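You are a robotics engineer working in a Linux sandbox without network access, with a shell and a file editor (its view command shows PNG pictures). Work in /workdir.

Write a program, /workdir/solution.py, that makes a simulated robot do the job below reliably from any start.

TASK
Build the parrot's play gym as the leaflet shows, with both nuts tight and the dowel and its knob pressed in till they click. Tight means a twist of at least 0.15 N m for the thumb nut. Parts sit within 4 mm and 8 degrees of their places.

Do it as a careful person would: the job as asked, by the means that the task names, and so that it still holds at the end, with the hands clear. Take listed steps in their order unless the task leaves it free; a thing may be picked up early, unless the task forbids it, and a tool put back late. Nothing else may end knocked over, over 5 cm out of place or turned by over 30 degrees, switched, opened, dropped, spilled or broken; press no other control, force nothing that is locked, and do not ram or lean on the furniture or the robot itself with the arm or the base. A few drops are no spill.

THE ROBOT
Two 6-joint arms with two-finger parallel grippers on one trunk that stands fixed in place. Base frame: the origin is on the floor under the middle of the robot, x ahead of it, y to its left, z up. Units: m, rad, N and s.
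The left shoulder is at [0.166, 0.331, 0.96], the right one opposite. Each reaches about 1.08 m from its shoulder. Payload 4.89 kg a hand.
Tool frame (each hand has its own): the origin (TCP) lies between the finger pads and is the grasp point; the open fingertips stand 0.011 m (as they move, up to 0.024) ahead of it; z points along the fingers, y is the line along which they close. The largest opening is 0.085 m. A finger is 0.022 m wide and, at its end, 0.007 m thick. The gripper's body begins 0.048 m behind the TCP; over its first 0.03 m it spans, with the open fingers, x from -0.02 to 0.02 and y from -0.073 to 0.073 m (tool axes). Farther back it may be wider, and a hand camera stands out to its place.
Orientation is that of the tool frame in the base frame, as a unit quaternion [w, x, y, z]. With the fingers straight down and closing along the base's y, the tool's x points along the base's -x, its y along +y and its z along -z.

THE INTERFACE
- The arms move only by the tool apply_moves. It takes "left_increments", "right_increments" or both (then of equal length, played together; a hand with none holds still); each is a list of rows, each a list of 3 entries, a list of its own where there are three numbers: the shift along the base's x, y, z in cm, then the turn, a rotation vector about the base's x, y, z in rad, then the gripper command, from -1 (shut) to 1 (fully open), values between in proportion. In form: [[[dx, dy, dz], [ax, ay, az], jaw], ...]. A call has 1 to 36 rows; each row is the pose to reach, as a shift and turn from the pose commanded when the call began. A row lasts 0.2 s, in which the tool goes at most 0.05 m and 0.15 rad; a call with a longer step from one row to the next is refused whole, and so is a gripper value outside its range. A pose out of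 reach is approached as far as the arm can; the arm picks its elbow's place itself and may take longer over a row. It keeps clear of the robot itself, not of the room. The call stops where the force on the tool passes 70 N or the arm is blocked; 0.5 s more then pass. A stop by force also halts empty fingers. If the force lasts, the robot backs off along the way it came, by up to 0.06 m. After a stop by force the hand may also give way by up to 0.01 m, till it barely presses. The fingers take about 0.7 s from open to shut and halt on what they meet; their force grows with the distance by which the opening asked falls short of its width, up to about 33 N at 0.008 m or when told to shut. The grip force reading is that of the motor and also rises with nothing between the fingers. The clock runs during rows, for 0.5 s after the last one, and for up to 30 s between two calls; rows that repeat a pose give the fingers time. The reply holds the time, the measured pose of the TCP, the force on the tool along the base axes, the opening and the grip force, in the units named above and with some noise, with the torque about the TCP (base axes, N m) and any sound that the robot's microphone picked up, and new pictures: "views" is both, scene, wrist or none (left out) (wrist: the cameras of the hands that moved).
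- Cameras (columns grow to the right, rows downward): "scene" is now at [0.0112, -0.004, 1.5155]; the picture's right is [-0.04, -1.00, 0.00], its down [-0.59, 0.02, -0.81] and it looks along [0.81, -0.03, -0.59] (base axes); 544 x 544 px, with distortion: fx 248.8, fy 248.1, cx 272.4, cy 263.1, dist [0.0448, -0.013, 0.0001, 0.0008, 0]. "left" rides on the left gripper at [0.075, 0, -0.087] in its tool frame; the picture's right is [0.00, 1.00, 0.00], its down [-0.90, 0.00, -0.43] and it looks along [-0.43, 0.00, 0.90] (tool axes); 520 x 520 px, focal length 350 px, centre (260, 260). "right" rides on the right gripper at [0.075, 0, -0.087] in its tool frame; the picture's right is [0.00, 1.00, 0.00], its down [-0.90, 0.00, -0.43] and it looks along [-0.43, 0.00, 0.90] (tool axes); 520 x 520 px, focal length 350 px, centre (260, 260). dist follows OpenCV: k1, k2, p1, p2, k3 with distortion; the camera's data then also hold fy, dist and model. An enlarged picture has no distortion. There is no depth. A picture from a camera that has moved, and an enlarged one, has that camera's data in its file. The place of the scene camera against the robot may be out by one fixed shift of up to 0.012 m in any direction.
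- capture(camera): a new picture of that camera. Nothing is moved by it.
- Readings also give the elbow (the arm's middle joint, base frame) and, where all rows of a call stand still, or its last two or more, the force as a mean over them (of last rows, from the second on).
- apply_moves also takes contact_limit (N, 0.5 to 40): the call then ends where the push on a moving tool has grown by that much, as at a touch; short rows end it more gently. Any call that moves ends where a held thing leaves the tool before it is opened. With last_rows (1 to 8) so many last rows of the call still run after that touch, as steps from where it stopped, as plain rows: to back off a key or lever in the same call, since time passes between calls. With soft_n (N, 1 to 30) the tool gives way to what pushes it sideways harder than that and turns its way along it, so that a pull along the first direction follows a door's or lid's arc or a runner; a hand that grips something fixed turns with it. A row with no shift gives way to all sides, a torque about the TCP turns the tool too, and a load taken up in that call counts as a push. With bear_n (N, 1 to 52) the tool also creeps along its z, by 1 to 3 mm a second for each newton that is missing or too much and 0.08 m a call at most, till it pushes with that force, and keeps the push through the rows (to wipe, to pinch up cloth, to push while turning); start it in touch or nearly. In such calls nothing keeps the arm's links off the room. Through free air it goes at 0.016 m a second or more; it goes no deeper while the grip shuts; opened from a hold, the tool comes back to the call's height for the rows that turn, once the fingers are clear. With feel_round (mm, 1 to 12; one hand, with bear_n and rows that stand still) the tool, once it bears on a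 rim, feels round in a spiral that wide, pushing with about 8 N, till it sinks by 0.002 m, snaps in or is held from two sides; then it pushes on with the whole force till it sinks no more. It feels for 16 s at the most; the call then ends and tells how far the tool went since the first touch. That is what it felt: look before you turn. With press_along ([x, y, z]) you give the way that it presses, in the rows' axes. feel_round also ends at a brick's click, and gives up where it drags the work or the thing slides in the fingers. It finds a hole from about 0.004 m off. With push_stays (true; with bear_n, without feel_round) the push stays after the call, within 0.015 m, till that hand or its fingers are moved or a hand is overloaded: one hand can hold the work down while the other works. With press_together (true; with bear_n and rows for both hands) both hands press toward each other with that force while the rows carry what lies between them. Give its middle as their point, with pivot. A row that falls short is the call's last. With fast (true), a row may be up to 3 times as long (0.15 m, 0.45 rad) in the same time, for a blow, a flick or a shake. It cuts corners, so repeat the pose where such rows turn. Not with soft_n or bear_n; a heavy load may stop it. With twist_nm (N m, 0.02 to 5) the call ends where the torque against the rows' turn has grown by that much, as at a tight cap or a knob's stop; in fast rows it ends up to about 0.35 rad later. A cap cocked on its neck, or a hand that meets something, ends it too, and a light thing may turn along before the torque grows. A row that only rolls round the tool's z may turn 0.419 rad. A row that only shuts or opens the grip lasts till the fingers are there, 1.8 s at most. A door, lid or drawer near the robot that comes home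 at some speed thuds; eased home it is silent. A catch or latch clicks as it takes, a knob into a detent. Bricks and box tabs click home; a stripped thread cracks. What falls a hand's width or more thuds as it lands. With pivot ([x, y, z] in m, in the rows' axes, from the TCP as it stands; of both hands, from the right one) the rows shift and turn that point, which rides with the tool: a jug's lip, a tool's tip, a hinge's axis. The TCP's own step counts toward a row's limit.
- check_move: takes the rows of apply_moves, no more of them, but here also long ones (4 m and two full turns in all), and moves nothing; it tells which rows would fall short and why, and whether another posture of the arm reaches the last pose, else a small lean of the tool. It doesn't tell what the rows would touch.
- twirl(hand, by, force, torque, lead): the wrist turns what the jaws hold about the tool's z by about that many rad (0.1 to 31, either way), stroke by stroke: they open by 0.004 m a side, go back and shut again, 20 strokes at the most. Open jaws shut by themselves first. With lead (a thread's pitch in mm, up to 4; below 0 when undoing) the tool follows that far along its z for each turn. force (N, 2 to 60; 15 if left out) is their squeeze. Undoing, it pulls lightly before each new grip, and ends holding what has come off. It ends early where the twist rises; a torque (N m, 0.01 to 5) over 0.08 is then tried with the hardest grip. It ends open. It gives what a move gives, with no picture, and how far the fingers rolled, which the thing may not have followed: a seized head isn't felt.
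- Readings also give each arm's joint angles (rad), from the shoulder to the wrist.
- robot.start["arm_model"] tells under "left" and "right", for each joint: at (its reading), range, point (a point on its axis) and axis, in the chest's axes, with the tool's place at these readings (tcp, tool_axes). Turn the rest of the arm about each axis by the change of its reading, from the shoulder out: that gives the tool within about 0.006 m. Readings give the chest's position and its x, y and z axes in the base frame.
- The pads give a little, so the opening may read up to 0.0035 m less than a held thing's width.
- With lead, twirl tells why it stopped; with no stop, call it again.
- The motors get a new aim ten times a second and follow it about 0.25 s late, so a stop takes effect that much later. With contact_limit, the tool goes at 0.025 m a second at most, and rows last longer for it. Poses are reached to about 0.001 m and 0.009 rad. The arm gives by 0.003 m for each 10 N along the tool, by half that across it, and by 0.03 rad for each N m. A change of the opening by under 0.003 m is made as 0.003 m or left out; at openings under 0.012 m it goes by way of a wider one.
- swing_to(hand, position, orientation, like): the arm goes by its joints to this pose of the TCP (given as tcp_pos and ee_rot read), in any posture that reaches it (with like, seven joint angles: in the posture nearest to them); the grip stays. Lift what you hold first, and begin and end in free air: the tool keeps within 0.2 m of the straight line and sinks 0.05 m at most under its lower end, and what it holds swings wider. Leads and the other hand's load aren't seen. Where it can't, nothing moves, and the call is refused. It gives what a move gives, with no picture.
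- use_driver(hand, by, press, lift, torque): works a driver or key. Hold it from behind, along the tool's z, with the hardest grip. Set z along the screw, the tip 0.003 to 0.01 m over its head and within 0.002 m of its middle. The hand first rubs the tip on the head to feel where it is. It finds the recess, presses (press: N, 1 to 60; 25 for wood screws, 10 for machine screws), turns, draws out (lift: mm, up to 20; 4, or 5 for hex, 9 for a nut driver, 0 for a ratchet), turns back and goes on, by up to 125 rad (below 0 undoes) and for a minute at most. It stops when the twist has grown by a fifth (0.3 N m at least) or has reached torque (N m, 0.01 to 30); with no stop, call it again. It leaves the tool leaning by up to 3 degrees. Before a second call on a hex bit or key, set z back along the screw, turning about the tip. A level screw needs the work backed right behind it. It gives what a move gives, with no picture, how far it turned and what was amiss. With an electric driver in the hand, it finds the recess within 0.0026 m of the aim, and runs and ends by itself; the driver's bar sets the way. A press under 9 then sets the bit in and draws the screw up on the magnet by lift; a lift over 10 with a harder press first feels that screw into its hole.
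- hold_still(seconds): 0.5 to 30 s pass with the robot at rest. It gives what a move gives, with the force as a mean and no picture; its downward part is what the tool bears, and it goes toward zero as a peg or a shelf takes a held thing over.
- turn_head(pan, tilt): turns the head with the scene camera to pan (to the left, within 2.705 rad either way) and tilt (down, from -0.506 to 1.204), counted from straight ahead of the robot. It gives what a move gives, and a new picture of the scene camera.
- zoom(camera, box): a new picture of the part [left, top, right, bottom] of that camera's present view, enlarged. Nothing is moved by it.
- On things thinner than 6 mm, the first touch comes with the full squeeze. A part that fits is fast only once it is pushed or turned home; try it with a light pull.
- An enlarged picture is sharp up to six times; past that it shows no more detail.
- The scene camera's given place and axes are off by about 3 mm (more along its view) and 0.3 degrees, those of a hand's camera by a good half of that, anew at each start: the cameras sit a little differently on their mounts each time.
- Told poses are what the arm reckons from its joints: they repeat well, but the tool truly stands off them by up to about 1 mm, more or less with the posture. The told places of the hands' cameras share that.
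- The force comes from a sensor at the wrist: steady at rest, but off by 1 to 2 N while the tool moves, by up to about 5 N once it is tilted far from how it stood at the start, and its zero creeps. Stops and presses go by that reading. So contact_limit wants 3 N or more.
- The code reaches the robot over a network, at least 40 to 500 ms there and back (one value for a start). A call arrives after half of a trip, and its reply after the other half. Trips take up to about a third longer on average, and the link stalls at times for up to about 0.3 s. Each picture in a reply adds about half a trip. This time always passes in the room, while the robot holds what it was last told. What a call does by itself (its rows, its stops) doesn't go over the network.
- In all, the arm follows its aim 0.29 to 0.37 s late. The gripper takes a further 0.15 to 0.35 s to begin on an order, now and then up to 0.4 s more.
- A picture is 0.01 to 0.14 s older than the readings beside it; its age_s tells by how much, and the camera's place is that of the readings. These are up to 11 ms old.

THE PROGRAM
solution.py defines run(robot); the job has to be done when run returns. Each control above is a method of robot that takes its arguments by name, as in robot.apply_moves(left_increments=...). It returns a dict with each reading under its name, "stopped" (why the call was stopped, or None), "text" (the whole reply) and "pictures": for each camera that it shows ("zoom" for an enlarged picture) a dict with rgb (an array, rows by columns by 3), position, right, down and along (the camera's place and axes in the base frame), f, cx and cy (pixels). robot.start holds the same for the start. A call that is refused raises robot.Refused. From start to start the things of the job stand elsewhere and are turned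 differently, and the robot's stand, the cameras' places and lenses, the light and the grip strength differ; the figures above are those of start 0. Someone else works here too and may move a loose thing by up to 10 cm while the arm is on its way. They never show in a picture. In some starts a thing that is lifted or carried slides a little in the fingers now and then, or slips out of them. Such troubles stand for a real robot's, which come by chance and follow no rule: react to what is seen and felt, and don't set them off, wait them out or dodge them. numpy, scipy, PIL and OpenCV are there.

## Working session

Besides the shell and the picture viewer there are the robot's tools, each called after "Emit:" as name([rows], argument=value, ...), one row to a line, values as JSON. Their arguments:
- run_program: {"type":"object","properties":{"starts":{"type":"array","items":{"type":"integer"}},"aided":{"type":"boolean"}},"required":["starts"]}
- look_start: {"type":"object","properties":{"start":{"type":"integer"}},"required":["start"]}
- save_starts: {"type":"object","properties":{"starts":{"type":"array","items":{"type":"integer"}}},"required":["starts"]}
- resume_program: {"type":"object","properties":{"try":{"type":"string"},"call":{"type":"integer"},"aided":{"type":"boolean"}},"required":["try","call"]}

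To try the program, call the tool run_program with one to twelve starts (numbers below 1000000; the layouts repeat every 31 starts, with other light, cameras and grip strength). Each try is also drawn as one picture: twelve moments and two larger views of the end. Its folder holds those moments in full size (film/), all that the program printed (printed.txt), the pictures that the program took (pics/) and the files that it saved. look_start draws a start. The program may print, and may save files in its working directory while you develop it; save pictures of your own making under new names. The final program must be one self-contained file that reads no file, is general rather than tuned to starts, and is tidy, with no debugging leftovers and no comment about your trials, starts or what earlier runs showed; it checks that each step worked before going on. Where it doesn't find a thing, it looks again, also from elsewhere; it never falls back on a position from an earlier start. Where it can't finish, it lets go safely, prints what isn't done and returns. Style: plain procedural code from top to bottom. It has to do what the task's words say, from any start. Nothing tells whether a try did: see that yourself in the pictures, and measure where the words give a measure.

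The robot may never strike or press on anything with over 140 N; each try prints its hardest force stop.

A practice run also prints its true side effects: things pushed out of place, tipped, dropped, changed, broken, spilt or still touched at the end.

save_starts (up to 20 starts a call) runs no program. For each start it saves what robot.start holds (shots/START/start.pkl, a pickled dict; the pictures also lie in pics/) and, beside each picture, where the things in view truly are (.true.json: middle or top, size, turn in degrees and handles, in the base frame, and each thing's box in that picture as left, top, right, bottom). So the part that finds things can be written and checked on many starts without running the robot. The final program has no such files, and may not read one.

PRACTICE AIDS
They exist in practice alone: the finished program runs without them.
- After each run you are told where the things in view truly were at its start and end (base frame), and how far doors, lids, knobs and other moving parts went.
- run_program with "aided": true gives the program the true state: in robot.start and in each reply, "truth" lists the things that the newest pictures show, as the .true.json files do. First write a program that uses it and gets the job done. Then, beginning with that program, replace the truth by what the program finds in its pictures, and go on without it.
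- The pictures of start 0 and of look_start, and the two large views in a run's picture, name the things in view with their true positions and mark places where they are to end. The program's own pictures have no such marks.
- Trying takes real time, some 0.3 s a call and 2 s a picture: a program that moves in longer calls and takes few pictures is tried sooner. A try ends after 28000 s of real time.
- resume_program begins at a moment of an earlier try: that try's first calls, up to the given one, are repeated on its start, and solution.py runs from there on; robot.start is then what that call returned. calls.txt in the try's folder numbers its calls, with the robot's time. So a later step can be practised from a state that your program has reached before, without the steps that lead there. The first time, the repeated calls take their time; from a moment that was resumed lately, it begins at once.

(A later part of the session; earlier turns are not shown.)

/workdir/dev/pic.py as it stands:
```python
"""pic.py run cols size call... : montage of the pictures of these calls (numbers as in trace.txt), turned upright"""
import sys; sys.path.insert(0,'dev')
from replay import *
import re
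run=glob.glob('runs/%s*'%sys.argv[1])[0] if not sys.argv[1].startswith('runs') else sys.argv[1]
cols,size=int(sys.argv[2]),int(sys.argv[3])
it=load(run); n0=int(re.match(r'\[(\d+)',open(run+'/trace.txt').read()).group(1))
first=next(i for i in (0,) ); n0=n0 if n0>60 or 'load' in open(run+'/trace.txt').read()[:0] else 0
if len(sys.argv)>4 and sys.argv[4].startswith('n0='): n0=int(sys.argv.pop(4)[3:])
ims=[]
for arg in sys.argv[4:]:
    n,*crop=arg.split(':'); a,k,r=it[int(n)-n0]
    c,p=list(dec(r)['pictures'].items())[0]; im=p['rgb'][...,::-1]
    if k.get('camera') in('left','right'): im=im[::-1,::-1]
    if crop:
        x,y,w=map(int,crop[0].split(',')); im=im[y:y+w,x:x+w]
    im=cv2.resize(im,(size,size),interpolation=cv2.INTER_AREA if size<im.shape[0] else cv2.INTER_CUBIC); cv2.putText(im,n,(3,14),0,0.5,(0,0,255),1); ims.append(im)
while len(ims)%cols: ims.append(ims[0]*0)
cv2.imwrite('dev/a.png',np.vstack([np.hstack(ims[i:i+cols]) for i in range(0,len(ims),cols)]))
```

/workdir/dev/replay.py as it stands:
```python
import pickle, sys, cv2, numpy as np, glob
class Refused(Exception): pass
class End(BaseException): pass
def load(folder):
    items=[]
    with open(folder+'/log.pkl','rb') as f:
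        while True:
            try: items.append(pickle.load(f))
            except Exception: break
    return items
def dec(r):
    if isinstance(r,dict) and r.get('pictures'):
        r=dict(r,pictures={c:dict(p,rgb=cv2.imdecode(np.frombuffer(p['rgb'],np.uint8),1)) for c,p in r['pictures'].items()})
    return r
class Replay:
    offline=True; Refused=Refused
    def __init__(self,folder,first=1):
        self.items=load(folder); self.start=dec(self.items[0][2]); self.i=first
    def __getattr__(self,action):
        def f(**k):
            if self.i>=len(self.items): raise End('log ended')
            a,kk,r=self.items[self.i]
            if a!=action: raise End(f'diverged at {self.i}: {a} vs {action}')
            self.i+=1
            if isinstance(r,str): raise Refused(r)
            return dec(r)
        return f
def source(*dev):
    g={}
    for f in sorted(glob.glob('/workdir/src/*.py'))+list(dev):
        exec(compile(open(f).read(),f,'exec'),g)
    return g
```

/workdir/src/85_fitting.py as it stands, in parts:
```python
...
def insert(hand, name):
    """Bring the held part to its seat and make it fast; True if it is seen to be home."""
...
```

Emit:
run_program(starts=[1,2,3,4,5,7], aided=true)

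```text
start 1: the program ran to its end; ended at 672 s after 248 calls; force stops 0; side effects: none; picture: runs/017_start1/film.png
truly, at the start (base frame, m): play gym base middle [0.847, 0.06, 0.752], turned -89.0 degrees; perch post middle [0.847, 0.433, 0.841], turned -89.0 degrees; perch post middle [0.922, 0.434, 0.841], turned -89.0 degrees; long perch middle [0.694, 0.045, 0.749], turned -84.0 degrees; ladder side middle [0.883, 0.378, 0.814], turned -89.0 degrees; ladder side middle [0.884, 0.324, 0.814], turned -89.0 degrees; red rung middle [0.717, 0.32, 0.749], turned 82.0 degrees; yellow rung middle [1.001, 0.221, 0.749], turned -78.0 degrees; green rung middle [0.855, 0.504, 0.749], turned 3.0 degrees; blue rung middle [0.677, 0.494, 0.749], turned 96.0 degrees; blue chew block middle [0.796, -0.262, 0.749], turned 8.0 degrees; orange chew wheel middle [0.647, -0.276, 0.748], turned 28.0 degrees; purple chew block middle [0.77, -0.358, 0.749], turned 63.0 degrees; yellow chew wheel middle [0.939, -0.337, 0.748], turned -140.0 degrees; red chew block middle [1.035, -0.285, 0.749], turned -12.0 degrees; feed cup middle [0.818, -0.195, 0.758], turned 157.0 degrees
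truly, at the end (base frame, m): play gym base middle [0.847, 0.06, 0.752], turned -89.0 degrees; perch post middle [0.916, -0.074, 0.845], turned -91.0 degrees; perch post middle [0.914, 0.196, 0.845], turned -91.0 degrees; long perch middle [0.915, 0.061, 0.924], turned -89.0 degrees; ladder side middle [0.883, 0.378, 0.814], turned -89.0 degrees; ladder side middle [0.884, 0.324, 0.814], turned -89.0 degrees; red rung middle [0.717, 0.32, 0.749], turned 82.0 degrees; yellow rung middle [1.001, 0.221, 0.749], turned -78.0 degrees; green rung middle [0.855, 0.504, 0.749], turned 3.0 degrees; blue rung middle [0.677, 0.494, 0.749], turned 96.0 degrees; blue chew block middle [0.796, -0.262, 0.749], turned 8.0 degrees; orange chew wheel middle [0.647, -0.276, 0.748], turned 28.0 degrees; red chew block middle [1.035, -0.285, 0.749], turned -12.0 degrees; feed cup middle [0.818, -0.195, 0.758], turned 157.0 degrees; feed cup middle [0.728, -0.256, 0.758], turned 85.0 degrees; thumb nut middle [0.914, 0.196, 0.941], turned -143.0 degrees
ine 548, in call
    reply = getattr(JOB["robot"], action)(**arguments)
  File "solution.py", line 1897, in f
    r = getattr(self._r, action)(**k)
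           ~~~~~~~~~~~~^^
Refused: row 1 steps farther than a row can; nothing moved

start 2: the program ran to its end; ended at 284 s after 99 calls; force stops 0; side effects: none; picture: runs/017_start2/film.png
truly, at the start (base frame, m): play gym base middle [0.878, -0.036, 0.752], turned -97.0 degrees; perch post middle [0.911, 0.339, 0.841], turned -98.0 degrees; perch post middle [0.985, 0.328, 0.841], turned -98.0 degrees; long perch middle [0.658, -0.034, 0.749], turned -97.0 degrees; ladder side middle [0.938, 0.279, 0.814], turned -98.0 degrees; ladder side middle [0.93, 0.225, 0.814], turned -98.0 degrees; red rung middle [0.676, 0.149, 0.749], turned -6.0 degrees; yellow rung middle [0.771, 0.385, 0.749], turned -176.0 degrees; green rung middle [0.72, 0.211, 0.749], turned -19.0 degrees; blue rung middle [0.713, 0.267, 0.749], turned 179.0 degrees; blue chew block middle [0.836, -0.405, 0.749], turned -176.0 degrees; orange chew wheel middle [0.813, -0.306, 0.748], turned -88.0 degrees; purple chew block middle [0.662, -0.437, 0.749], turned 13.0 degrees; yellow chew wheel middle [0.701, -0.246, 0.748], turned 147.0 degrees; red chew block middle [0.652, -0.31, 0.749], turned -40.0 degrees; feed cup middle [0.952, -0.275, 0.758], turned 119.0 degrees
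truly, at the end (base frame, m): play gym base middle [0.877, -0.036, 0.752], turned -98.0 degrees; perch post middle [0.927, -0.179, 0.845], turned -98.0 degrees; perch post middle [0.963, 0.089, 0.845], turned -99.0 degrees; long perch middle [0.945, -0.045, 0.924], turned -98.0 degrees; ladder side middle [0.938, 0.279, 0.814], turned -98.0 degrees; ladder side middle [0.93, 0.225, 0.814], turned -98.0 degrees; red rung middle [0.676, 0.149, 0.749], turned -6.0 degrees; yellow rung middle [0.771, 0.385, 0.749], turned -176.0 degrees; green rung middle [0.72, 0.211, 0.749], turned -19.0 degrees; blue rung middle [0.713, 0.267, 0.749], turned 179.0 degrees; thumb nut middle [0.963, 0.089, 0.947], turned -6.0 degrees; toy dowel middle [0.924, 0.184, 0.813], turned -98.0 degrees; leaflet middle [1.165, 0.013, 0.873], turned -83.0 degrees; parts board middle [0.936, 0.267, 0.751], turned -98.0 degrees
ine 548, in call
    reply = getattr(JOB["robot"], action)(**arguments)
  File "solution.py", line 1897, in f
    r = getattr(self._r, action)(**k)
           ~~~~~~~~~~~~^^
Refused: row 1 steps farther than a row can; nothing moved

start 3: the program ran to its end; ended at 500 s after 185 calls; force stops 0; side effects: none; picture: runs/017_start3/film.png
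truly, at the start (base frame, m): play gym base middle [0.884, 0.118, 0.752], turned -94.0 degrees; perch post middle [0.865, 0.478, 0.841], turned -90.0 degrees; perch post middle [0.94, 0.478, 0.841], turned -90.0 degrees; long perch middle [0.734, 0.125, 0.749], turned -88.0 degrees; ladder side middle [0.9, 0.422, 0.814], turned -90.0 degrees; ladder side middle [0.9, 0.368, 0.814], turned -90.0 degrees; red rung middle [0.794, 0.422, 0.749], turned -89.0 degrees; yellow rung middle [0.651, 0.249, 0.749], turned -78.0 degrees; green rung middle [0.709, 0.496, 0.749], turned 94.0 degrees; blue rung middle [0.972, 0.577, 0.749], turned -175.0 degrees; blue chew block middle [0.692, -0.274, 0.749], turned 67.0 degrees; orange chew wheel middle [0.794, -0.254, 0.748], turned 154.0 degrees; purple chew block middle [0.913, -0.359, 0.749], turned 151.0 degrees; yellow chew wheel middle [0.657, -0.148, 0.748], turned -100.0 degrees; red chew block middle [0.64, 0.028, 0.749], turned 63.0 degrees; feed cup middle [0.816, -0.159, 0.758], turned 34.0 degrees
truly, at the end (base frame, m): play gym base middle [0.885, 0.116, 0.752], turned -95.0 degrees; perch post middle [0.942, -0.023, 0.845], turned -95.0 degrees; perch post middle [0.964, 0.245, 0.845], turned -96.0 degrees; long perch middle [0.953, 0.111, 0.924], turned -94.0 degrees; ladder side middle [0.9, 0.422, 0.814], turned -90.0 degrees; ladder side middle [0.9, 0.368, 0.814], turned -90.0 degrees; red rung middle [0.794, 0.422, 0.749], turned -89.0 degrees; yellow rung middle [0.651, 0.249, 0.749], turned -78.0 degrees; green rung middle [0.709, 0.496, 0.749], turned 94.0 degrees; blue rung middle [0.972, 0.577, 0.749], turned -175.0 degrees; blue chew block middle [0.692, -0.274, 0.749], turned 67.0 degrees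; orange chew wheel middle [0.794, -0.254, 0.748], turned 154.0 degrees; purple chew block middle [0.913, -0.359, 0.749], turned 151.0 degrees; yellow chew wheel middle [0.657, -0.148, 0.748], turned -100.0 degrees; red chew block middle [0.64, 0.028, 0.749], turned 63.0 degrees; feed cup middle [0.816, -0.159, 0.758], turned 34.0 degrees
ine 548, in call
    reply = getattr(JOB["robot"], action)(**arguments)
  File "solution.py", line 1897, in f
    r = getattr(self._r, action)(**k)
           ~~~~~~~~~~~~^^
Refused: row 1 steps farther than a row can; nothing moved

start 4: the program ran to its end; ended at 528 s after 184 calls; force stops 0; side effects: none; picture: runs/017_start4/film.png
truly, at the start (base frame, m): play gym base middle [0.861, 0.086, 0.752], turned -81.0 degrees; perch post middle [0.861, 0.464, 0.841], turned -100.0 degrees; perch post middle [0.935, 0.451, 0.841], turned -100.0 degrees; long perch middle [0.692, 0.164, 0.749], turned -89.0 degrees; ladder side middle [0.886, 0.403, 0.814], turned -100.0 degrees; ladder side middle [0.877, 0.349, 0.814], turned -100.0 degrees; red rung middle [0.645, 0.376, 0.749], turned -96.0 degrees; yellow rung middle [0.745, 0.383, 0.749], turned -81.0 degrees; green rung middle [0.719, 0.491, 0.749], turned 6.0 degrees; blue rung middle [0.744, 0.581, 0.749], turned 165.0 degrees; blue chew block middle [0.846, -0.129, 0.749], turned 1.0 degrees; orange chew wheel middle [0.648, -0.305, 0.748], turned 78.0 degrees; purple chew block middle [0.764, -0.402, 0.749], turned -16.0 degrees; yellow chew wheel middle [0.662, -0.123, 0.748], turned -123.0 degrees; red chew block middle [1.089, -0.324, 0.749], turned -42.0 degrees; feed cup middle [1.063, -0.133, 0.758], turned 20.0 degrees
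truly, at the end (base frame, m): play gym base middle [0.859, 0.084, 0.752], turned -82.0 degrees; perch post middle [0.945, -0.04, 0.845], turned -83.0 degrees; perch post middle [0.907, 0.227, 0.845], turned -83.0 degrees; long perch middle [0.927, 0.094, 0.924], turned -82.0 degrees; ladder side middle [0.886, 0.403, 0.814], turned -100.0 degrees; ladder side middle [0.877, 0.349, 0.814], turned -100.0 degrees; red rung middle [0.645, 0.376, 0.749], turned -96.0 degrees; yellow rung middle [0.745, 0.383, 0.749], turned -81.0 degrees; green rung middle [0.719, 0.491, 0.749], turned 6.0 degrees; blue rung middle [0.744, 0.581, 0.749], turned 165.0 degrees; blue chew block middle [0.846, -0.129, 0.749], turned 1.0 degrees; orange chew wheel middle [0.648, -0.305, 0.748], turned 78.0 degrees; yellow chew wheel middle [0.662, -0.123, 0.748], turned -123.0 degrees; feed cup middle [1.063, -0.133, 0.758], turned 20.0 degrees; feed cup middle [0.924, -0.234, 0.758], turned 59.0 degrees; thumb nut middle [0.945, -0.039, 0.947], turned -164.0 degrees
ine 548, in call
    reply = getattr(JOB["robot"], action)(**arguments)
  File "solution.py", line 1897, in f
    r = getattr(self._r, action)(**k)
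           ~~~~~~~~~~~~^^
Refused: row 1 steps farther than a row can; nothing moved

start 5: the program ran to its end; ended at 1312 s after 511 calls; force stops 0; side effects: none; picture: runs/017_start5/film.png
truly, at the start (base frame, m): play gym base middle [0.823, -0.026, 0.752], turned -90.0 degrees; perch post middle [0.914, 0.343, 0.841], turned -102.0 degrees; perch post middle [0.987, 0.326, 0.841], turned -102.0 degrees; long perch middle [0.686, -0.059, 0.749], turned -91.0 degrees; ladder side middle [0.936, 0.28, 0.814], turned -102.0 degrees; ladder side middle [0.924, 0.228, 0.814], turned -102.0 degrees; red rung middle [0.67, 0.415, 0.749], turned 12.0 degrees; yellow rung middle [0.628, 0.065, 0.749], turned -96.0 degrees; green rung middle [0.639, 0.263, 0.749], turned -81.0 degrees; blue rung middle [0.761, 0.33, 0.749], turned -7.0 degrees; blue chew block middle [0.791, -0.487, 0.749], turned 91.0 degrees; orange chew wheel middle [0.76, -0.36, 0.748], turned -138.0 degrees; purple chew block middle [0.732, -0.497, 0.749], turned 117.0 degrees; yellow chew wheel middle [0.734, -0.575, 0.748], turned 152.0 degrees; red chew block middle [0.956, -0.367, 0.749], turned 28.0 degrees; feed cup middle [0.87, -0.244, 0.758], turned 7.0 degrees
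truly, at the end (base frame, m): play gym base middle [0.823, -0.026, 0.752], turned -90.0 degrees; perch post middle [0.891, -0.161, 0.845], turned -91.0 degrees; perch post middle [0.89, 0.109, 0.845], turned -90.0 degrees; long perch middle [0.89, -0.025, 0.924], turned -90.0 degrees; ladder side middle [0.796, 0.082, 0.817], turned -90.0 degrees; ladder side middle [0.796, 0.016, 0.817], turned -90.0 degrees; red rung middle [0.748, 0.049, 0.798], turned -90.0 degrees; yellow rung middle [0.78, 0.047, 0.824], turned -90.0 degrees; green rung middle [0.812, 0.049, 0.85], turned -90.0 degrees; blue rung middle [0.844, 0.05, 0.876], turned -90.0 degrees; blue chew block middle [0.783, -0.065, 0.78], turned -180.0 degrees; orange chew wheel middle [0.783, -0.064, 0.797], turned -127.0 degrees; purple chew block middle [0.783, -0.064, 0.814], turned 150.0 degrees; yellow chew wheel middle [0.783, -0.064, 0.831], turned -168.0 degrees; red chew block middle [0.783, -0.064, 0.848], turned 0.0 degrees; feed cup middle [0.829, -0.144, 0.774], turned -25.0 degrees

start 7: the program ran to its end; ended at 1176 s after 516 calls; force stops 0; side effects: none; picture: runs/017_start7/film.png
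truly, at the start (base frame, m): play gym base middle [0.883, 0.07, 0.752], turned -93.0 degrees; perch post middle [0.864, 0.478, 0.841], turned -99.0 degrees; perch post middle [0.938, 0.466, 0.841], turned -99.0 degrees; long perch middle [0.73, 0.061, 0.749], turned -90.0 degrees; ladder side middle [0.89, 0.417, 0.814], turned -99.0 degrees; ladder side middle [0.882, 0.364, 0.814], turned -99.0 degrees; red rung middle [0.643, 0.224, 0.749], turned 115.0 degrees; yellow rung middle [0.724, 0.302, 0.749], turned -91.0 degrees; green rung middle [0.768, 0.358, 0.749], turned -91.0 degrees; blue rung middle [0.705, 0.503, 0.749], turned 35.0 degrees; blue chew block middle [0.759, -0.365, 0.749], turned -10.0 degrees; orange chew wheel middle [0.78, -0.163, 0.748], turned -129.0 degrees; purple chew block middle [0.9, -0.167, 0.749], turned -141.0 degrees; yellow chew wheel middle [1.029, -0.312, 0.748], turned 146.0 degrees; red chew block middle [0.878, -0.322, 0.749], turned -80.0 degrees; feed cup middle [0.917, -0.258, 0.758], turned 89.0 degrees
truly, at the end (base frame, m): play gym base middle [0.881, 0.07, 0.752], turned -93.0 degrees; perch post middle [0.941, -0.069, 0.844], turned -95.0 degrees; perch post middle [0.957, 0.2, 0.844], turned -95.0 degrees; long perch middle [0.95, 0.066, 0.924], turned -93.0 degrees; ladder side middle [0.861, 0.179, 0.817], turned -93.0 degrees; ladder side middle [0.857, 0.113, 0.817], turned -93.0 degrees; red rung middle [0.811, 0.148, 0.798], turned 87.0 degrees; yellow rung middle [0.843, 0.147, 0.824], turned 87.0 degrees; green rung middle [0.875, 0.145, 0.85], turned 87.0 degrees; blue rung middle [0.907, 0.144, 0.876], turned -93.0 degrees; blue chew block middle [0.839, 0.033, 0.78], turned 87.0 degrees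; orange chew wheel middle [0.84, 0.033, 0.797], turned -131.0 degrees; purple chew block middle [0.839, 0.033, 0.814], turned -94.0 degrees; yellow chew wheel middle [0.84, 0.034, 0.831], turned 165.0 degrees; red chew block middle [0.839, 0.033, 0.848], turned -93.0 degrees; feed cup middle [0.813, -0.045, 0.774], turned 105.0 degrees
```

```bash
cd /workdir; cat > dev/tr.sh <<'E'
#!/bin/bash
# tr.sh run start [from-pattern] : trace in short
cut -c1-190 runs/$1_start$2/trace.txt | grep -v -e "take True" -e "== checkpoint" -e "sank and bears" | awk -v p="${3:-.}" '$0~p{f=1} f'
E
chmod +x dev/tr.sh; dev/tr.sh 017 5 "plan left nut" | grep -v -e "in hand" -e sight -e " base "
```

```text
[76 202s] plan left nut left c2.5 t20 a-45 undr s0.771 -> t20 a30 undr s0.758  grip [-0. -0. 32.] (0s)
[88 233s]  lower short 6.1 dF [ 0.  -0.7  0.4] stopped
[151 447s]  tight after 63 calls F[-0.7 -0.4  0.3] T[ 0.12 -0.19  0.06] o26.0 short 0.7
[154 451s]  inspect True 0.96 (rival 0.22) d(0.1 -0.0 0.8 | -0.1 -0.1 0.0) true?
[154 451s] plan right nut right c2.1 t0 a0 undr s0.721 -> t0 a0 undr s0.792  grip [-6. -4. 30.] (1s)
[157 462s]  take False F[ 0.2 -0.4 -0.1] T[ 0.06  0.02 -0.04] o26.8
[157 462s] plan right nut right c2.1 t0 a0 undr s0.680 -> t0 a0 undr s0.792  grip [-6. -4. 30.] (1s)
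[168 484s]  lower short 6.1 dF [-0.4 -0.2  0.9] stopped
[227 690s]  tight after 59 calls F[-0.6  2.2  0.1] T[ 0.06 -0.12 -0.21] o25.6 short -0.1
[230 694s]  inspect True 0.93 (rival 0.32) d(0.9 0.2 1.6 | -0.1 0.1 0.0) true?
[230 694s] plan left ladder side left c1.0 t10 a-12 undr s0.750 -> t10 a0 undr s0.676  grip [ 7.  0. 82.] (2s)
[242 727s]  lower short -1.1 dF [ 0.1 -0.1  0.7] stopped
[245 730s]  inspect True 0.90 (rival 0.75) d(-0.6 -0.1 -0.9 | -0.1 0.4 -0.2) ERR(0.2 -0.5 1.6 t0)
[245 730s] plan right ladder side left c1.1 t20 a-12 undr s0.677 -> t20 a0 undr s0.646  grip [-22.   0.  59.] (0s)
[256 756s]  lower short -0.9 dF [0.  0.  1.7] stopped
[259 760s]  inspect True 0.92 (rival 0.78) d(-0.2 -0.2 -1.2 | -0.1 -0.3 0.0) ERR(1.3 -0.7 1.6 t0)
[259 760s] plan red rung left c1.0 t0 a0 undr s0.495 -> t0 a0 undr s0.678  grip [ 0.  0. 17.] (0s)
[270 787s]  lower short -0.9 dF [0.4 0.3 0.4] stopped
[273 790s]  inspect True 0.79 (rival 0.67) d(-0.1 0.1 -1.6 | -0.1 -0.3 -0.4) ERR(0.5 -0.5 1.6 t6)
[273 790s] plan yellow rung right c1.1 t0 a0 undr s0.636 -> t0 a0 undr s0.759  grip [ 0.  0. 17.] (0s)
[285 819s]  lower short 13.0 dF [ 0.4 -0.3 -0.1] stopped
[286 822s]  bear 10 {} d(0.4 0.6 -14.6 | -0.5 -0.2 0.1) F[-1.5  0.5  7.8] T[-0.05 -0.04 -0.01] o13.6 short -1.6
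[290 826s]  inspect True 0.84 (rival 0.61) d(-0.1 -0.7 -0.9 | 0.1 0.1 0.1) ERR(0.4 1.3 1.6 t9)
[290 826s] plan green rung left c1.2 t0 a0 undr s0.487 -> t0 a0 undr s0.743  grip [ 0.  0. 17.] (0s)
[302 856s]  lower short -1.1 dF [-0.2  0.1  1.1] stopped
[305 860s]  inspect True 0.96 (rival 0.85) d(1.0 -0.3 -1.6 | 0.2 -0.0 0.1) ERR(-0.6 -0.5 1.6 t0)
[305 860s] plan blue rung left c2.1 t13 a83 undr s0.597 -> t13 a-0 undr s0.721  grip [-5. -0. 20.] (0s)
[316 886s]  lower short -1.2 dF [-0.4  0.1  0.6] stopped
[319 890s]  inspect True 0.94 (rival 0.66) d(0.5 0.2 -1.2 | 0.1 -0.3 -0.1) ERR(-0.2 -1.2 1.6 t0)
[319 890s] plan dowel left c2.4 t30 a-12 undr s0.657 -> t30 a0 undr s0.665  grip [-10.   0.  39.] (2s)
[330 922s]  lower short 7.5 dF [ 0.5 -0.9 -3. ] stopped
[331 925s]  bear 16 {} d(-0.3 -0.3 -4.8 | -0.0 -0.6 0.1) F[-5.2  2.7 15.9] T[ 0.23 -0.04  0.14] o10.0 short 2.8
[332 927s]  bear 6 {} d(0.3 0.0 0.0 | 0.0 0.3 -0.1) F[-2.9  1.2  4.6] T[ 0.11 -0.11  0.11] o10.0 short 2.8
[342 952s]   text: heard: snap
[342 952s]  bear 25 {} d(0.4 0.4 -4.3 | 0.4 -1.1 -0.1) F[-2.2 -1.6 25. ] T[ 0.01 -0.26 -0.02] o0.0 
[343 954s]  bear 6 {} d(-0.2 0.0 0.3 | -0.4 0.9 0.1) F[-1.8 -0.1  5.2] T[-0.03 -0.16 -0.03] o0.0 
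[347 958s]  inspect True 0.78 (rival 0.56) d(-0.4 -0.1 -0.6 | -0.2 0.1 -0.0) true?
[347 958s] plan blue block right c2.7 t30 a-0 undr s0.511 -> t30 a90 undr s0.650  grip [ 0. -3. 29.] (0s)
[355 976s]  mate dowel d(-0.1 -0.2 0.0 | 0.6 0.2 0.0) lean 0.65
[359 984s]  bear 8 {} d(-0.1 0.1 -0.1 | 0.3 -0.2 -0.0) F[-1.5 -0.5  6.5] T[ 0.26 -0.18 -0.14] o32.0 short 111.5
[363 991s]  bear 8 {} d(0.3 0.0 0.0 | 0.2 -0.2 -0.0) F[-3.2 -0.7  8.4] T[ 0.25 -0.15 -0.17] o32.0 short 111.7
[367 999s]  bear 8 {} d(0.2 0.0 -0.2 | 0.2 -0.2 0.0) F[-3.2 -0.2  6.6] T[ 0.2  -0.13 -0.15] o32.0 short 110.0
[371 1007s]  bear 8 {} d(0.1 0.2 -21.9 | 0.2 0.2 0.0) F[-1.5 -0.3 -1. ] T[ 0.16 -0.16 -0.12] o32.0 short 88.2
[371 1007s]  threaded True calls 14 F[-1.5 -0.3 -1. ] T[ 0.16 -0.16 -0.12] o32.0 short 88.2 of 112.5
[372 1014s]  lower short -0.2 dF [0.3 0.1 0.3] stopped
[375 1019s]  inspect True 1.00 (rival 0.43) d(-0.2 0.1 -1.0 | 0.1 -0.1 0.0) ERR(-0.0 0.3 1.1 t0)
[375 1019s] plan orange wheel right c3.5 t30 a-11 undr s0.484 -> t30 a0 undr s0.596  grip [-3.  0. 28.] (4s)
[383 1040s]  mate dowel d(0.0 -0.0 -0.0 | 0.3 -0.6 -0.0) lean 0.65
[386 1048s]  threaded True calls 1 F[-0.7  0.  -0.3] T[-0.03 -0.12 -0.02] o37.6 short 84.0 of 94.5
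[387 1055s]  lower short -0.2 dF [0.5 0.4 0.6] stopped
[390 1059s]  inspect True 0.96 (rival 0.52) d(-0.1 -0.2 -0.2 | 0.2 -0.4 -0.0) ERR(0.2 0.1 1.1 t0)
[390 1059s] plan purple hexagon right c3.4 t30 a-3 undr s0.450 -> t30 a30 undr s0.582  grip [-3. -2. 30.] (1s)
[398 1078s]  mate dowel d(-0.0 -0.0 0.0 | 0.4 -0.7 0.0) lean 0.79
[402 1086s]  bear 8 {} d(0.4 0.0 -24.8 | -0.0 0.6 0.0) F[-0.8  0.2 -1. ] T[ 0.04 -0.15 -0.04] o34.8 short 51.1
[402 1086s]  threaded True calls 2 F[-0.8  0.2 -1. ] T[ 0.04 -0.15 -0.04] o34.8 short 51.1 of 78.5
[403 1092s]  lower short -0.3 dF [-0.3  0.   1.1] stopped
[406 1096s]  inspect True 0.90 (rival 0.43) d(-0.4 0.1 -0.7 | 0.1 0.5 0.2) ERR(1.5 -0.0 1.1 t0)
[406 1096s] plan yellow wheel right c1.9 t0 a0 undr s0.583 -> t0 a0 undr s0.708  grip [ 0.  0. 28.] (7s)
[417 1127s]  threaded True calls 1 F[-0.7 -0.6 -0.8] T[ 0.12 -0.13 -0.02] o38.0 short 48.7 of 60.5
[418 1132s]  lower short -0.5 dF [0.3 0.  1.4] stopped
[421 1136s]  inspect True 0.93 (rival 0.76) d(0.1 0.3 -0.1 | -0.2 0.1 -0.0) ERR(0.3 -0.1 1.1 t0)
[421 1136s] plan red block right c2.0 t0 a0 undr s0.792 -> t0 a0 undr s0.711  grip [ 0.  0. 29.] (1s)
[432 1163s]  threaded True calls 1 F[-0.3 -0.5 -0.7] T[ 0.09 -0.06 -0.03] o32.0 short 33.2 of 44.5
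[433 1167s]  lower short -0.4 dF [ 0.4 -0.4  1.3] stopped
[436 1171s]  inspect True 0.93 (rival 0.43) d(-0.0 -0.2 -0.6 | 0.1 0.2 0.2) ERR(-0.0 0.0 1.1 t0)
[436 1171s] plan green knob right c1.1 t0 a0 undr s0.576 -> t0 a0 undr s0.718  grip [ 0.  0. 28.] (0s)
[447 1192s]  threaded True calls 1 F[ 1.1 -0.4 -1.1] T[ 0.09  0.01 -0.01] o23.6 short 8.6 of 14.0
[448 1195s]  lower short 0.4 dF [-1.1 -0.7  1.7] stopped
[451 1198s]  inspect True 1.00 (rival 0.43) d(-0.2 0.1 -0.1 | -0.0 0.0 -0.0) true?
[451 1198s] plan back cup right c1.8 t10 a17 undr s0.678 -> t10 a-15 undr s0.675  grip [-1.  0. 39.] (0s)
[462 1227s]  lower short -3.0 dF [ 0.2 -0.8  3. ] -
[466 1232s]  inspect True 0.94 (rival 0.42) d(-0.2 -0.0 -2.5 | -0.1 -0.0 -0.0) ERR(0.2 0.1 3.6 t0)
[466 1232s] plan front cup right c1.8 t20 a-0 undr s0.753 -> t20 a15 undr s0.563  grip [-1. -0. 39.] (0s)
[477 1259s]  lower short -3.0 dF [-0.5  0.3  3.2] -
[481 1264s]  inspect False 0.91 (rival 0.42) d(-0.3 -0.2 -2.9 | 0.0 -0.1 -0.0) ERR(-67.4 -0.3 0.7 t0)
[481 1264s] plan front cup right c1.8 t0 a16 undr s0.646 -> t0 a0 undr s0.647  grip [ 0.  0. 39.] (0s)
[492 1283s]  lower short -3.0 dF [-1.  -0.2  4.1] -
[496 1288s]  inspect False 0.92 (rival 0.45) d(-0.4 -0.3 -2.9 | -0.1 -0.1 0.0) ERR(-67.5 -0.7 0.7 t0)
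[496 1288s] plan front cup right c1.8 t0 a-37 undr s0.646 -> t0 a0 undr s0.647  grip [ 0.  0. 39.] (0s)
[507 1307s]  lower short -2.8 dF [-1.4  0.1  2.6] -
[511 1311s]  inspect True 0.95 (rival 0.43) d(-0.4 -0.1 -2.4 | -0.1 -0.1 0.0) ERR(-66.9 -0.4 3.6 t0)
```

View /workdir/runs/017_start5/film.png

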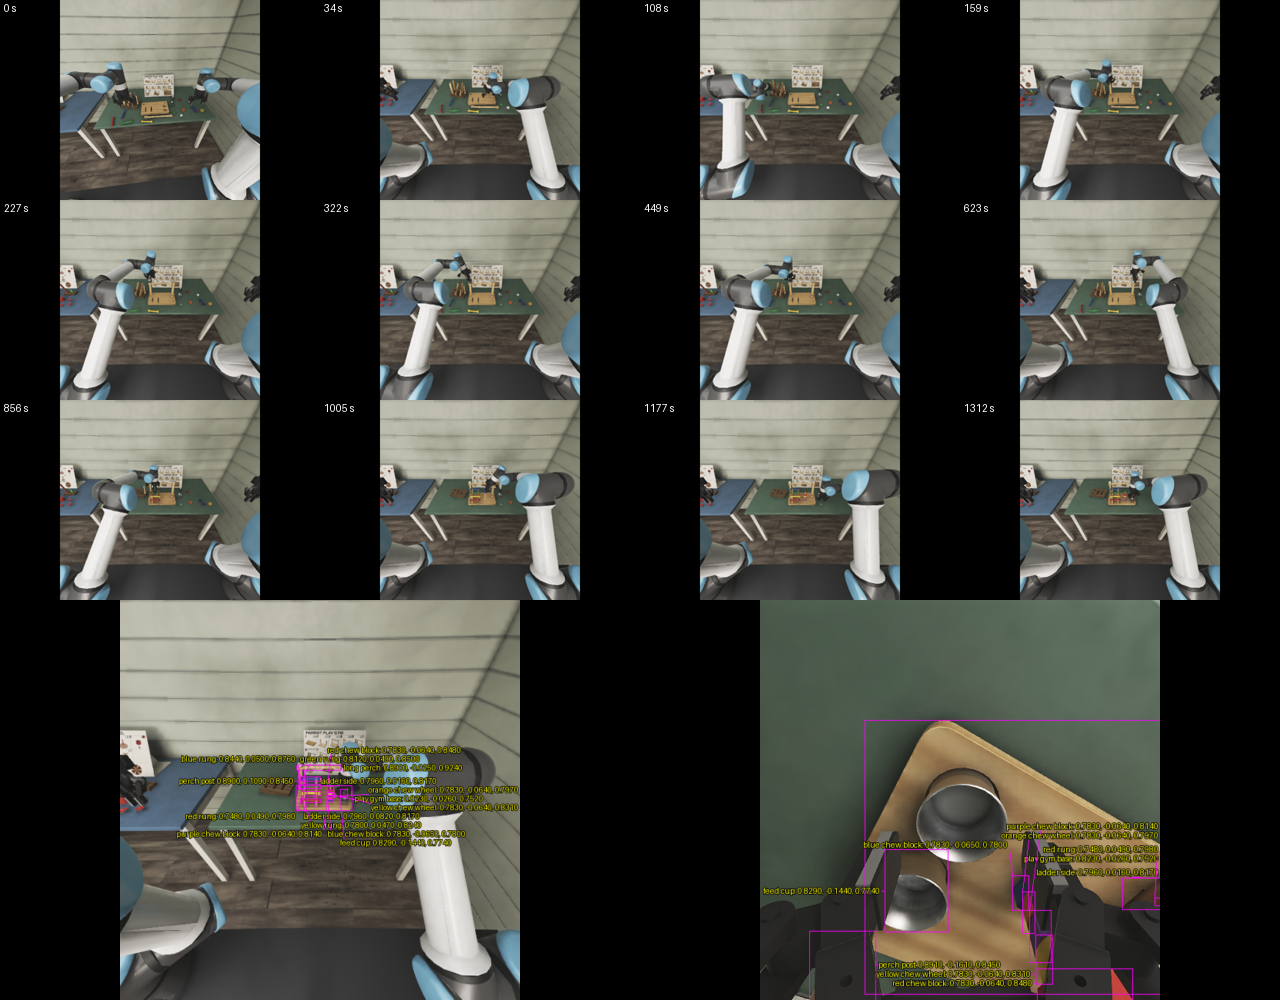

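```bash
cd /workdir && dev/tr.sh 017 5 "plan blue block" | head -8; for s in 1 2 3 4; do echo == $s; dev/tr.sh 017 $s "plan left nut" | grep -v -e sight -e " base " | cut -c1-150; done;  echo == 7; dev/tr.sh 017 7 "plan left nut" | grep -v -e "in hand" -e sight -e " base " -e "plan .*rung" -e "plan .*side" -e "inspect True" -e "lower short -" | cut -c1-150
```

```text
[347 958s] plan blue block right c2.7 t30 a-0 undr s0.511 -> t30 a90 undr s0.650  grip [ 0. -3. 29.] (0s)
[349 963s]  sight blue block True d(-0.8 1.5 0.0 | 0.0 0.0 1.5) ERR(1.1 0.0 0.6 t0)
[355 976s]  in hand 0.92 0.91 d(-0.2 -0.2 -0.0 | -0.0 -0.0 -0.0) ERR(0.3 -0.1 0.2 t0) 
[355 976s]  base True d(-0.6 0.8 0.0 | 0.0 0.0 0.1) ERR(-0.1 0.6 1.1 t0)
[355 976s]  mate dowel d(-0.1 -0.2 0.0 | 0.6 0.2 0.0) lean 0.65
[357 978s]  in hand 0.92 0.92 d(-0.0 -0.1 -0.0 | -0.0 -0.0 0.0) ERR(-0.0 -0.1 -0.3 t0) 
[359 984s]  bear 8 {} d(-0.1 0.1 -0.1 | 0.3 -0.2 -0.0) F[-1.5 -0.5  6.5] T[ 0.26 -0.18 -0.14] o32.0 short 111.5
[363 991s]  bear 8 {} d(0.3 0.0 0.0 | 0.2 -0.2 -0.0) F[-3.2 -0.7  8.4] T[ 0.25 -0.15 -0.17] o32.0 short 111.7
== 1
[73 183s] plan left nut left c2.5 t20 a-29 undr s0.533 -> t20 a31 undr s0.747  grip [-0. -0. 32.] (1s)
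[75 189s]  take False F[-0.1  0.5  0.5] T[-0.07 -0.01 -0.05] o26.8
[75 189s] plan left nut left c2.5 t10 a-29 undr s0.650 -> t10 a16 undr s0.767  grip [-3. -1. 30.] (1s)
[83 203s]  in hand 0.80 0.80 0.82 d(-0.2 -0.2 -0.0 | 0.0 0.0 0.0) true? 
[85 206s]  in hand 0.82 0.82 0.84 d(0.0 -0.1 -0.0 | -0.0 0.0 0.0) true? 
[86 210s]  lower short 6.1 dF [-0.2  0.1  0.5] stopped
[149 414s]  tight after 63 calls F[0.2 0.  0.1] T[0.02 0.01 0.  ] o25.9 short -0.1
[152 417s]  inspect True 0.84 (rival 0.29) d(0.2 0.1 1.1 | -0.1 0.1 -0.0) true?
[152 417s] plan right nut right c2.9 t20 a17 undr s0.501 -> t20 a76 undr s0.797  grip [-0. -0. 32.] (0s)
[161 437s]  in hand 0.21 0.67 0.90 d(0.0 -0.1 -2.1 | 0.0 0.0 0.0) true? ALT d(-0.7 -4.2 1.0 | -2.4 0.6 -0.0)
[163 440s]  in hand 0.64 0.54 0.89 d(0.0 -0.1 0.0 | 0.0 0.0 0.0) true? ALT d(-0.4 -2.9 2.3 | -0.1 -0.0 -0.0)
[164 444s]  lower short 4.0 dF [-0.4  0.4  0.8] stopped
== 2
[72 215s] plan left nut right c6.6 t50 a21 undr s0.626 -> t50 a52 undr s0.780  grip [ -6. -10.  28.] (0s)
[80 236s]  in hand 0.62 0.85 0.81 d(-0.1 0.1 -0.3 | 0.0 -0.0 -0.0) true? 
[82 240s]  in hand 0.87 0.79 d(-0.1 0.0 0.0 | 0.0 -0.0 0.0) true? 
[83 244s]  lower short 5.9 dF [ 0.1 -0.5  0.9] stopped
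== 3
[76 191s] plan left nut left c2.8 t20 a-32 undr s0.743 -> t20 a41 undr s0.788  grip [-0. -0. 32.] (0s)
[84 210s]  in hand 0.87 0.87 d(0.3 0.1 0.0 | 0.0 -0.0 -0.0) true? 
[86 212s]  in hand 0.84 0.84 0.87 d(0.0 -0.0 0.0 | 0.0 -0.0 -0.0) true? 
[87 216s]  lower short 5.9 dF [ 0.  -0.1  0.8] stopped
[162 441s]  tight after 75 calls F[0.3 3.  0.9] T[-0.09  0.02 -0.1 ] o25.9 short -0.2
[165 444s]  inspect True 0.84 (rival 0.29) d(0.2 -0.1 0.8 | 0.1 0.2 -0.0) true?
[165 444s] plan right nut right c4.3 t50 a2 undr s0.584 -> t50 a71 undr s0.754  grip [ -3. -11.  28.] (0s)
[174 466s]  in hand 0.43 0.67 0.81 d(0.1 -0.0 -0.7 | 0.0 0.0 -0.0) true? ALT d(1.0 2.9 -1.8 | -2.4 0.9 0.0)
[174 466s]  mate right post d(-0.2 0.1 0.0 | -0.2 -0.5 -0.0) lean 0.53
[176 469s]  in hand 0.63 0.52 0.81 d(-0.0 -0.1 -0.0 | 0.0 0.0 -0.0) true? ALT d(0.1 0.4 -0.8 | -3.0 1.0 0.0)
[177 472s]  lower short 7.5 dF [1.3 0.6 1.8] stopped
[178 474s]  bear 10 {} d(-0.2 0.0 -0.1 | 0.2 -0.2 -0.1) F[-0.5  1.1  9.3] T[-0.24  0.02 -0.05] o27.2 short 7.5
[179 491s]   text: the right tool went since the first touch: [0.0011, -0.0073, -0.0028]
[179 491s]  bear 12 {'feel_round': 4} d(1.3 -7.3 -3.0 | 1.0 0.2 0.6) F[-1.   6.8  8. ] T[ 0.25  0.04 -0.04] o25.9 short 4.6
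== 4
[91 247s] plan left nut left c2.1 t0 a0 undr s0.656 -> t0 a0 undr s0.792  grip [-7.  0. 30.] (2s)
[99 266s]  in hand 0.86 0.86 d(0.4 0.1 0.0 | -0.0 -0.0 0.0) true? 
[101 268s]  in hand 0.86 0.84 d(0.0 0.1 -0.0 | -0.0 0.0 0.0) true? 
[102 271s]  lower short 6.1 dF [ 0.3 -0.1  1.2] stopped
[161 476s]  tight after 59 calls F[-1.  -0.9 -0.5] T[-0.21  0.19 -0.05] o27.2 short -0.1
[164 479s]  inspect True 0.98 (rival 0.36) d(-0.5 -0.3 -1.3 | 0.0 -0.2 -0.0) true?
[164 479s] plan right nut right c4.1 t50 a12 undr s0.439 -> t50 a68 undr s0.744  grip [ -6. -10.  28.] (0s)
[173 500s]  in hand 0.81 0.46 0.81 d(-0.1 0.1 0.0 | 0.0 -0.0 -0.0) true? 
[175 503s]  in hand 0.79 0.79 0.85 d(-0.0 -0.0 0.0 | 0.0 -0.0 0.0) true? 
[176 507s]  lower short 5.8 dF [-0.7  0.6  1. ] stopped
== 7
[86 199s] plan left nut left c2.9 t20 a-29 undr s0.560 -> t20 a42 undr s0.799  grip [-0. -0. 32.] (0s)
[97 220s]  lower short 5.6 dF [ 0.  -0.3 -0.1] stopped
[180 443s]  tight after 83 calls F[-1.2  2.1 -1.7] T[ 0.1  -0.24 -0.01] o27.5 short 0.7
[183 446s] plan right nut right c3.6 t30 a2 undr s0.390 -> t30 a72 undr s0.789  grip [-1. -3. 30.] (0s)
[195 471s]  lower short 6.0 dF [-0.1  0.3  0.6] stopped
[278 696s]  tight after 83 calls F[-0.8 -0.1 -0.8] T[ 0.1  -0.19  0.12] o26.7 short 0.2
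[307 755s]  lower short 8.1 dF [ 0.2 -0.2 -0.7] stopped
[308 758s]  bear 10 {} d(0.1 -0.4 -9.3 | 0.1 -0.2 0.0) F[-2.9  0.2  9. ] T[0.13 0.06 0.02] o11.9 short -1.1
[357 856s]  take False F[ 0.7 -0.1  0.2] T[0.   0.1  0.02] o23.2
[371 881s] plan dowel left c2.4 t30 a-9 undr s0.591 -> t30 a-3 undr s0.652  grip [-10.   0.  39.] (2s)
[382 909s]  lower short 8.9 dF [ 0.1 -0.3  0.9] stopped
[383 911s]   text: heard: snap
[383 911s]  bear 16 {} d(0.1 -0.4 -9.8 | 0.5 0.1 -0.6) F[-3.2  1.8 10.5] T[ 0.06 -0.25  0.04] o10.0 short -0.9
[387 916s] plan blue block right c2.7 t20 a-11 undr s0.506 -> t20 a87 undr s0.747  grip [ 0. -7. 28.] (0s)
[396 937s]  mate dowel d(-0.3 -0.2 0.0 | 0.7 -0.9 0.0) lean 1.10
[400 945s]  bear 8 {} d(0.3 0.1 -25.4 | 0.1 -0.1 -0.0) F[ 0.7  0.2 -1.2] T[0.02 0.06 0.04] o32.1 short 83.7
[400 945s]  threaded True calls 2 F[ 0.7  0.2 -1.2] T[0.02 0.06 0.04] o32.1 short 83.7 of 112.5
[401 951s]  lower short 1.8 dF [-1.   0.5 -0.1] stopped
[402 953s]  bear 10 {} d(0.2 0.2 -2.6 | 0.4 0.1 0.1) F[-2.9  2.   8.7] T[0.21 0.09 0.05] o32.1 short -0.7
[406 958s] plan orange wheel right c3.5 t30 a13 undr s0.541 -> t30 a12 undr s0.686  grip [-4. -1. 29.] (4s)
[414 977s]  mate dowel d(-0.0 0.0 0.0 | 0.5 -0.7 0.0) lean 0.83
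[417 984s]  threaded True calls 1 F[-0.6 -0.4 -0.5] T[ 0.04 -0.1   0.07] o37.5 short 83.1 of 94.5
[421 994s] plan purple hexagon right c3.4 t30 a-21 undr s0.681 -> t30 a27 undr s0.680  grip [-3. -2. 30.] (1s)
[429 1011s]  mate dowel d(-0.0 0.1 -0.0 | 0.4 -0.5 -0.0) lean 0.69
[433 1019s]  bear 8 {} d(0.5 0.4 -21.2 | -0.1 0.5 0.0) F[-1.3 -0.1 -0.7] T[ 0.01 -0.2   0.02] o34.3 short 55.0
[433 1019s]  threaded True calls 2 F[-1.3 -0.1 -0.7] T[ 0.01 -0.2   0.02] o34.3 short 55.0 of 78.5
[437 1028s] plan yellow wheel right c3.4 t20 a8 undr s0.789 -> t20 a27 undr s0.720  grip [-0. -0. 30.] (2s)
[448 1053s]  threaded True calls 1 F[-1.  -0.4 -0.6] T[ 0.02 -0.14  0.02] o38.1 short 49.3 of 60.5
[452 1061s] plan red block right c2.4 t10 a9 undr s0.669 -> t10 a-3 undr s0.767  grip [-3.  0. 29.] (1s)
[463 1084s]  threaded True calls 1 F[-0.2  0.4 -0.6] T[-0.08 -0.03 -0.01] o32.1 short 33.6 of 44.5
[468 1093s] plan green knob right c1.4 t10 a-11 undr s0.482 -> t10 a27 undr s0.771  grip [ 3.  2. 29.] (0s)
[482 1119s]  bear 8 {} d(0.9 -0.5 -10.4 | 0.2 0.2 0.5) F[-1.2  0.9  5. ] T[-0.11 -0.11 -0.02] o23.5 short -0.2
[483 1120s]  threaded True calls 5 F[-0.6  0.9  0.9] T[-0.1  -0.1  -0.02] o23.5 short 0.2 of 14.0
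[484 1122s]  lower short 0.1 dF [ 0.8 -0.4  0.4] stopped
[487 1126s] plan back cup right c1.8 t10 a-6 undr s0.572 -> t10 a-18 undr s0.763  grip [-1.  0. 39.] (0s)
[502 1152s] plan front cup right c1.7 t0 a0 undr s0.767 -> t0 a0 undr s0.735  grip [ 0.  0. 39.] (0s)
[513 1173s]  lower short 0.4 dF [-0.3  0.3 -0.2] stopped
```

```bash
cd /workdir && dev/tr.sh 017 1 "plan right nut" | head -3;  dev/tr.sh 017 3 "plan right nut" | head -3; python - <<'E'
import sys; sys.path.insert(0,'dev')
from replay import *
np.set_printoptions(precision=2,suppress=True,linewidth=160)
for s,h,a,b in ((2,'right',83,100),(5,'left',143,152),(1,'left',143,150)):
    it=load(f'runs/017_start{s}'); print('start',s)
    for n in range(a,min(b,len(it))):
        act,k,r=it[n]
        if isinstance(r,dict) and act=='apply_moves':
            rows=k[h+'_increments']; print(n,len(rows),np.array(rows[-1][1]),'%.1f'%rows[-1][2],k.get('twist_nm',''),np.array(r[h+'_wrist_force']),np.array(r[h+'_wrist_torque']),(r['stopped'] or '')[:60])
E
python dev/pic.py runs/017_start1 2 500 155:130,100,260 161:130,100,260 && cp dev/a.png dev/b.png && python dev/pic.py runs/017_start3 2 500 168:130,100,260 174:130,100,260 && python -c "
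import cv2,numpy as np
cv2.imwrite('dev/a.png',np.vstack([cv2.imread('dev/b.png'),cv2.imread('dev/a.png')]))"
```

```text
[152 417s] plan right nut right c2.9 t20 a17 undr s0.501 -> t20 a76 undr s0.797  grip [-0. -0. 32.] (0s)
[155 426s]  sight right nut True d(-0.3 1.1 0.0 | 0.0 0.0 0.0) true?
[161 437s]  in hand 0.21 0.67 0.90 d(0.0 -0.1 -2.1 | 0.0 0.0 0.0) true? ALT d(-0.7 -4.2 1.0 | -2.4 0.6 -0.0)
[165 444s] plan right nut right c4.3 t50 a2 undr s0.584 -> t50 a71 undr s0.754  grip [ -3. -11.  28.] (0s)
[168 454s]  sight right nut True d(1.6 0.4 0.0 | 0.0 0.0 0.0) true?
[174 466s]  in hand 0.43 0.67 0.81 d(0.1 -0.0 -0.7 | 0.0 0.0 -0.0) true? ALT d(1.0 2.9 -1.8 | -2.4 0.9 0.0)
start 2
83 15 [-0.  0. -0.] -1.0  [-0.6  0.5 -2.3] [ 0.23 -0.32 -0.07] stopped in row 12 (right hand): the force on the tool change
84 8 [ 0.   0.  -0.9] -1.0 0.25 [-0.7 -1.  -2.7] [ 0.02 -0.39  0.13] 
85 1 [0. 0. 0.] -0.1  [-0.8 -0.6 -2.7] [ 0.03 -0.33  0.1 ] 
86 10 [0.   0.   1.07] -0.1  [-0.6  0.  -3.4] [ 0.31 -0.26 -0.05] 
87 1 [0. 0. 0.] -1.0  [-0.8 -0.3 -3.2] [ 0.33 -0.27 -0.06] 
88 10 [ 0.    0.   -1.08] -1.0 0.25 [-0.1 -0.8 -1.9] [-0.13 -0.38  0.05] 
89 1 [0. 0. 0.] -0.1  [-1.1 -0.6 -1.8] [ 0.04 -0.27  0.08] 
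90 11 [-0.   -0.    1.08] -0.1  [-0.3  0.5 -2.6] [ 0.19 -0.19 -0.04] 
91 1 [0. 0. 0.] -1.0  [-0.3  0.5 -2.3] [ 0.19 -0.19 -0.04] 
92 10 [ 0.    0.   -1.08] -1.0 0.25 [-0.2 -1.  -1.5] [ 0.   -0.32  0.11] 
93 1 [0. 0. 0.] -0.1  [-1.5 -0.2 -2.4] [ 0.   -0.36  0.04] 
94 11 [0.01 0.   1.08] -0.1  [ 0.3  1.6 -3.4] [ 0.16 -0.18 -0.03] 
95 1 [0. 0. 0.] -1.0  [ 0.2  1.3 -3. ] [ 0.16 -0.17 -0.03] 
96 10 [ 0.    0.   -1.08] -1.0 0.25 [-0.3 -1.4 -1.8] [ 0.   -0.37  0.01] stopped in row 9 (right hand): the torque grew by the amount
97 6 [-0.   0.  -0.1] -1.0  [-0.5 -0.7 -2.7] [ 0.07 -0.38  0.07] 
98 1 [0. 0. 0.] -0.1  [-0.7 -0.4 -2.7] [ 0.08 -0.34  0.05] 
start 5
143 22 [ 0.   -0.    2.52] -0.2  [-0.6 -0.5  0.2] [ 0.06 -0.04  0.  ] 
144 1 [0. 0. 0.] -1.0  [-0.4 -0.6  0.9] [0.05 0.   0.01] 
145 22 [-0.   -0.   -2.52] -1.0 0.25 [-0.2  0.4 -0.3] [ 0.03 -0.11  0.04] 
146 1 [0. 0. 0.] -0.2  [-0.4  0.  -0.2] [-0.04 -0.07  0.01] 
147 23 [-0.    0.    2.52] -0.2  [-0.7 -0.1  0.3] [-0.01 -0.04 -0.01] 
148 1 [0. 0. 0.] -1.0  [-0.3 -0.2  0.9] [-0.01  0.04 -0.01] 
149 22 [-0.   -0.   -2.52] -1.0 0.25 [-0.1 -0.6 -0.2] [ 0.06 -0.2   0.02] stopped in row 8 (left hand): the torque grew by the amount 
150 6 [ 0.    0.01 -0.1 ] -1.0  [-0.3  1.9  0. ] [ 0.08 -0.06  0.35] 
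151 1 [ 0.   -0.    0.03] -1.0  [-0.7 -0.4  0.3] [ 0.12 -0.19  0.06] 
start 1
143 22 [ 0.   -0.   -2.58] -1.0 0.25 [-0.3  0.3 -0.1] [ 0.   -0.12 -0.01] 
144 1 [0. 0. 0.] -0.1  [-0.3  0.  -0.2] [-0.01 -0.06 -0.01] 
145 23 [-0.   -0.    2.59] -0.1  [-0.1  0.4 -0.2] [-0.03 -0.02  0.01] 
146 1 [0. 0. 0.] -1.0  [0.  0.2 0.5] [-0.06 -0.02  0.02] 
147 22 [ 0.   -0.   -2.58] -1.0 0.25 [-0.3  0.1  0.3] [-0.15  0.07 -0.23] stopped in row 8 (left hand): the torque grew by the amount 
148 6 [-0.    0.01 -0.1 ] -1.0  [0.1 0.4 0.5] [-0.01  0.04  0.3 ] 
149 1 [-0.    0.    0.03] -1.0  [0.2 0.  0.1] [0.02 0.01 0.  ] 
```

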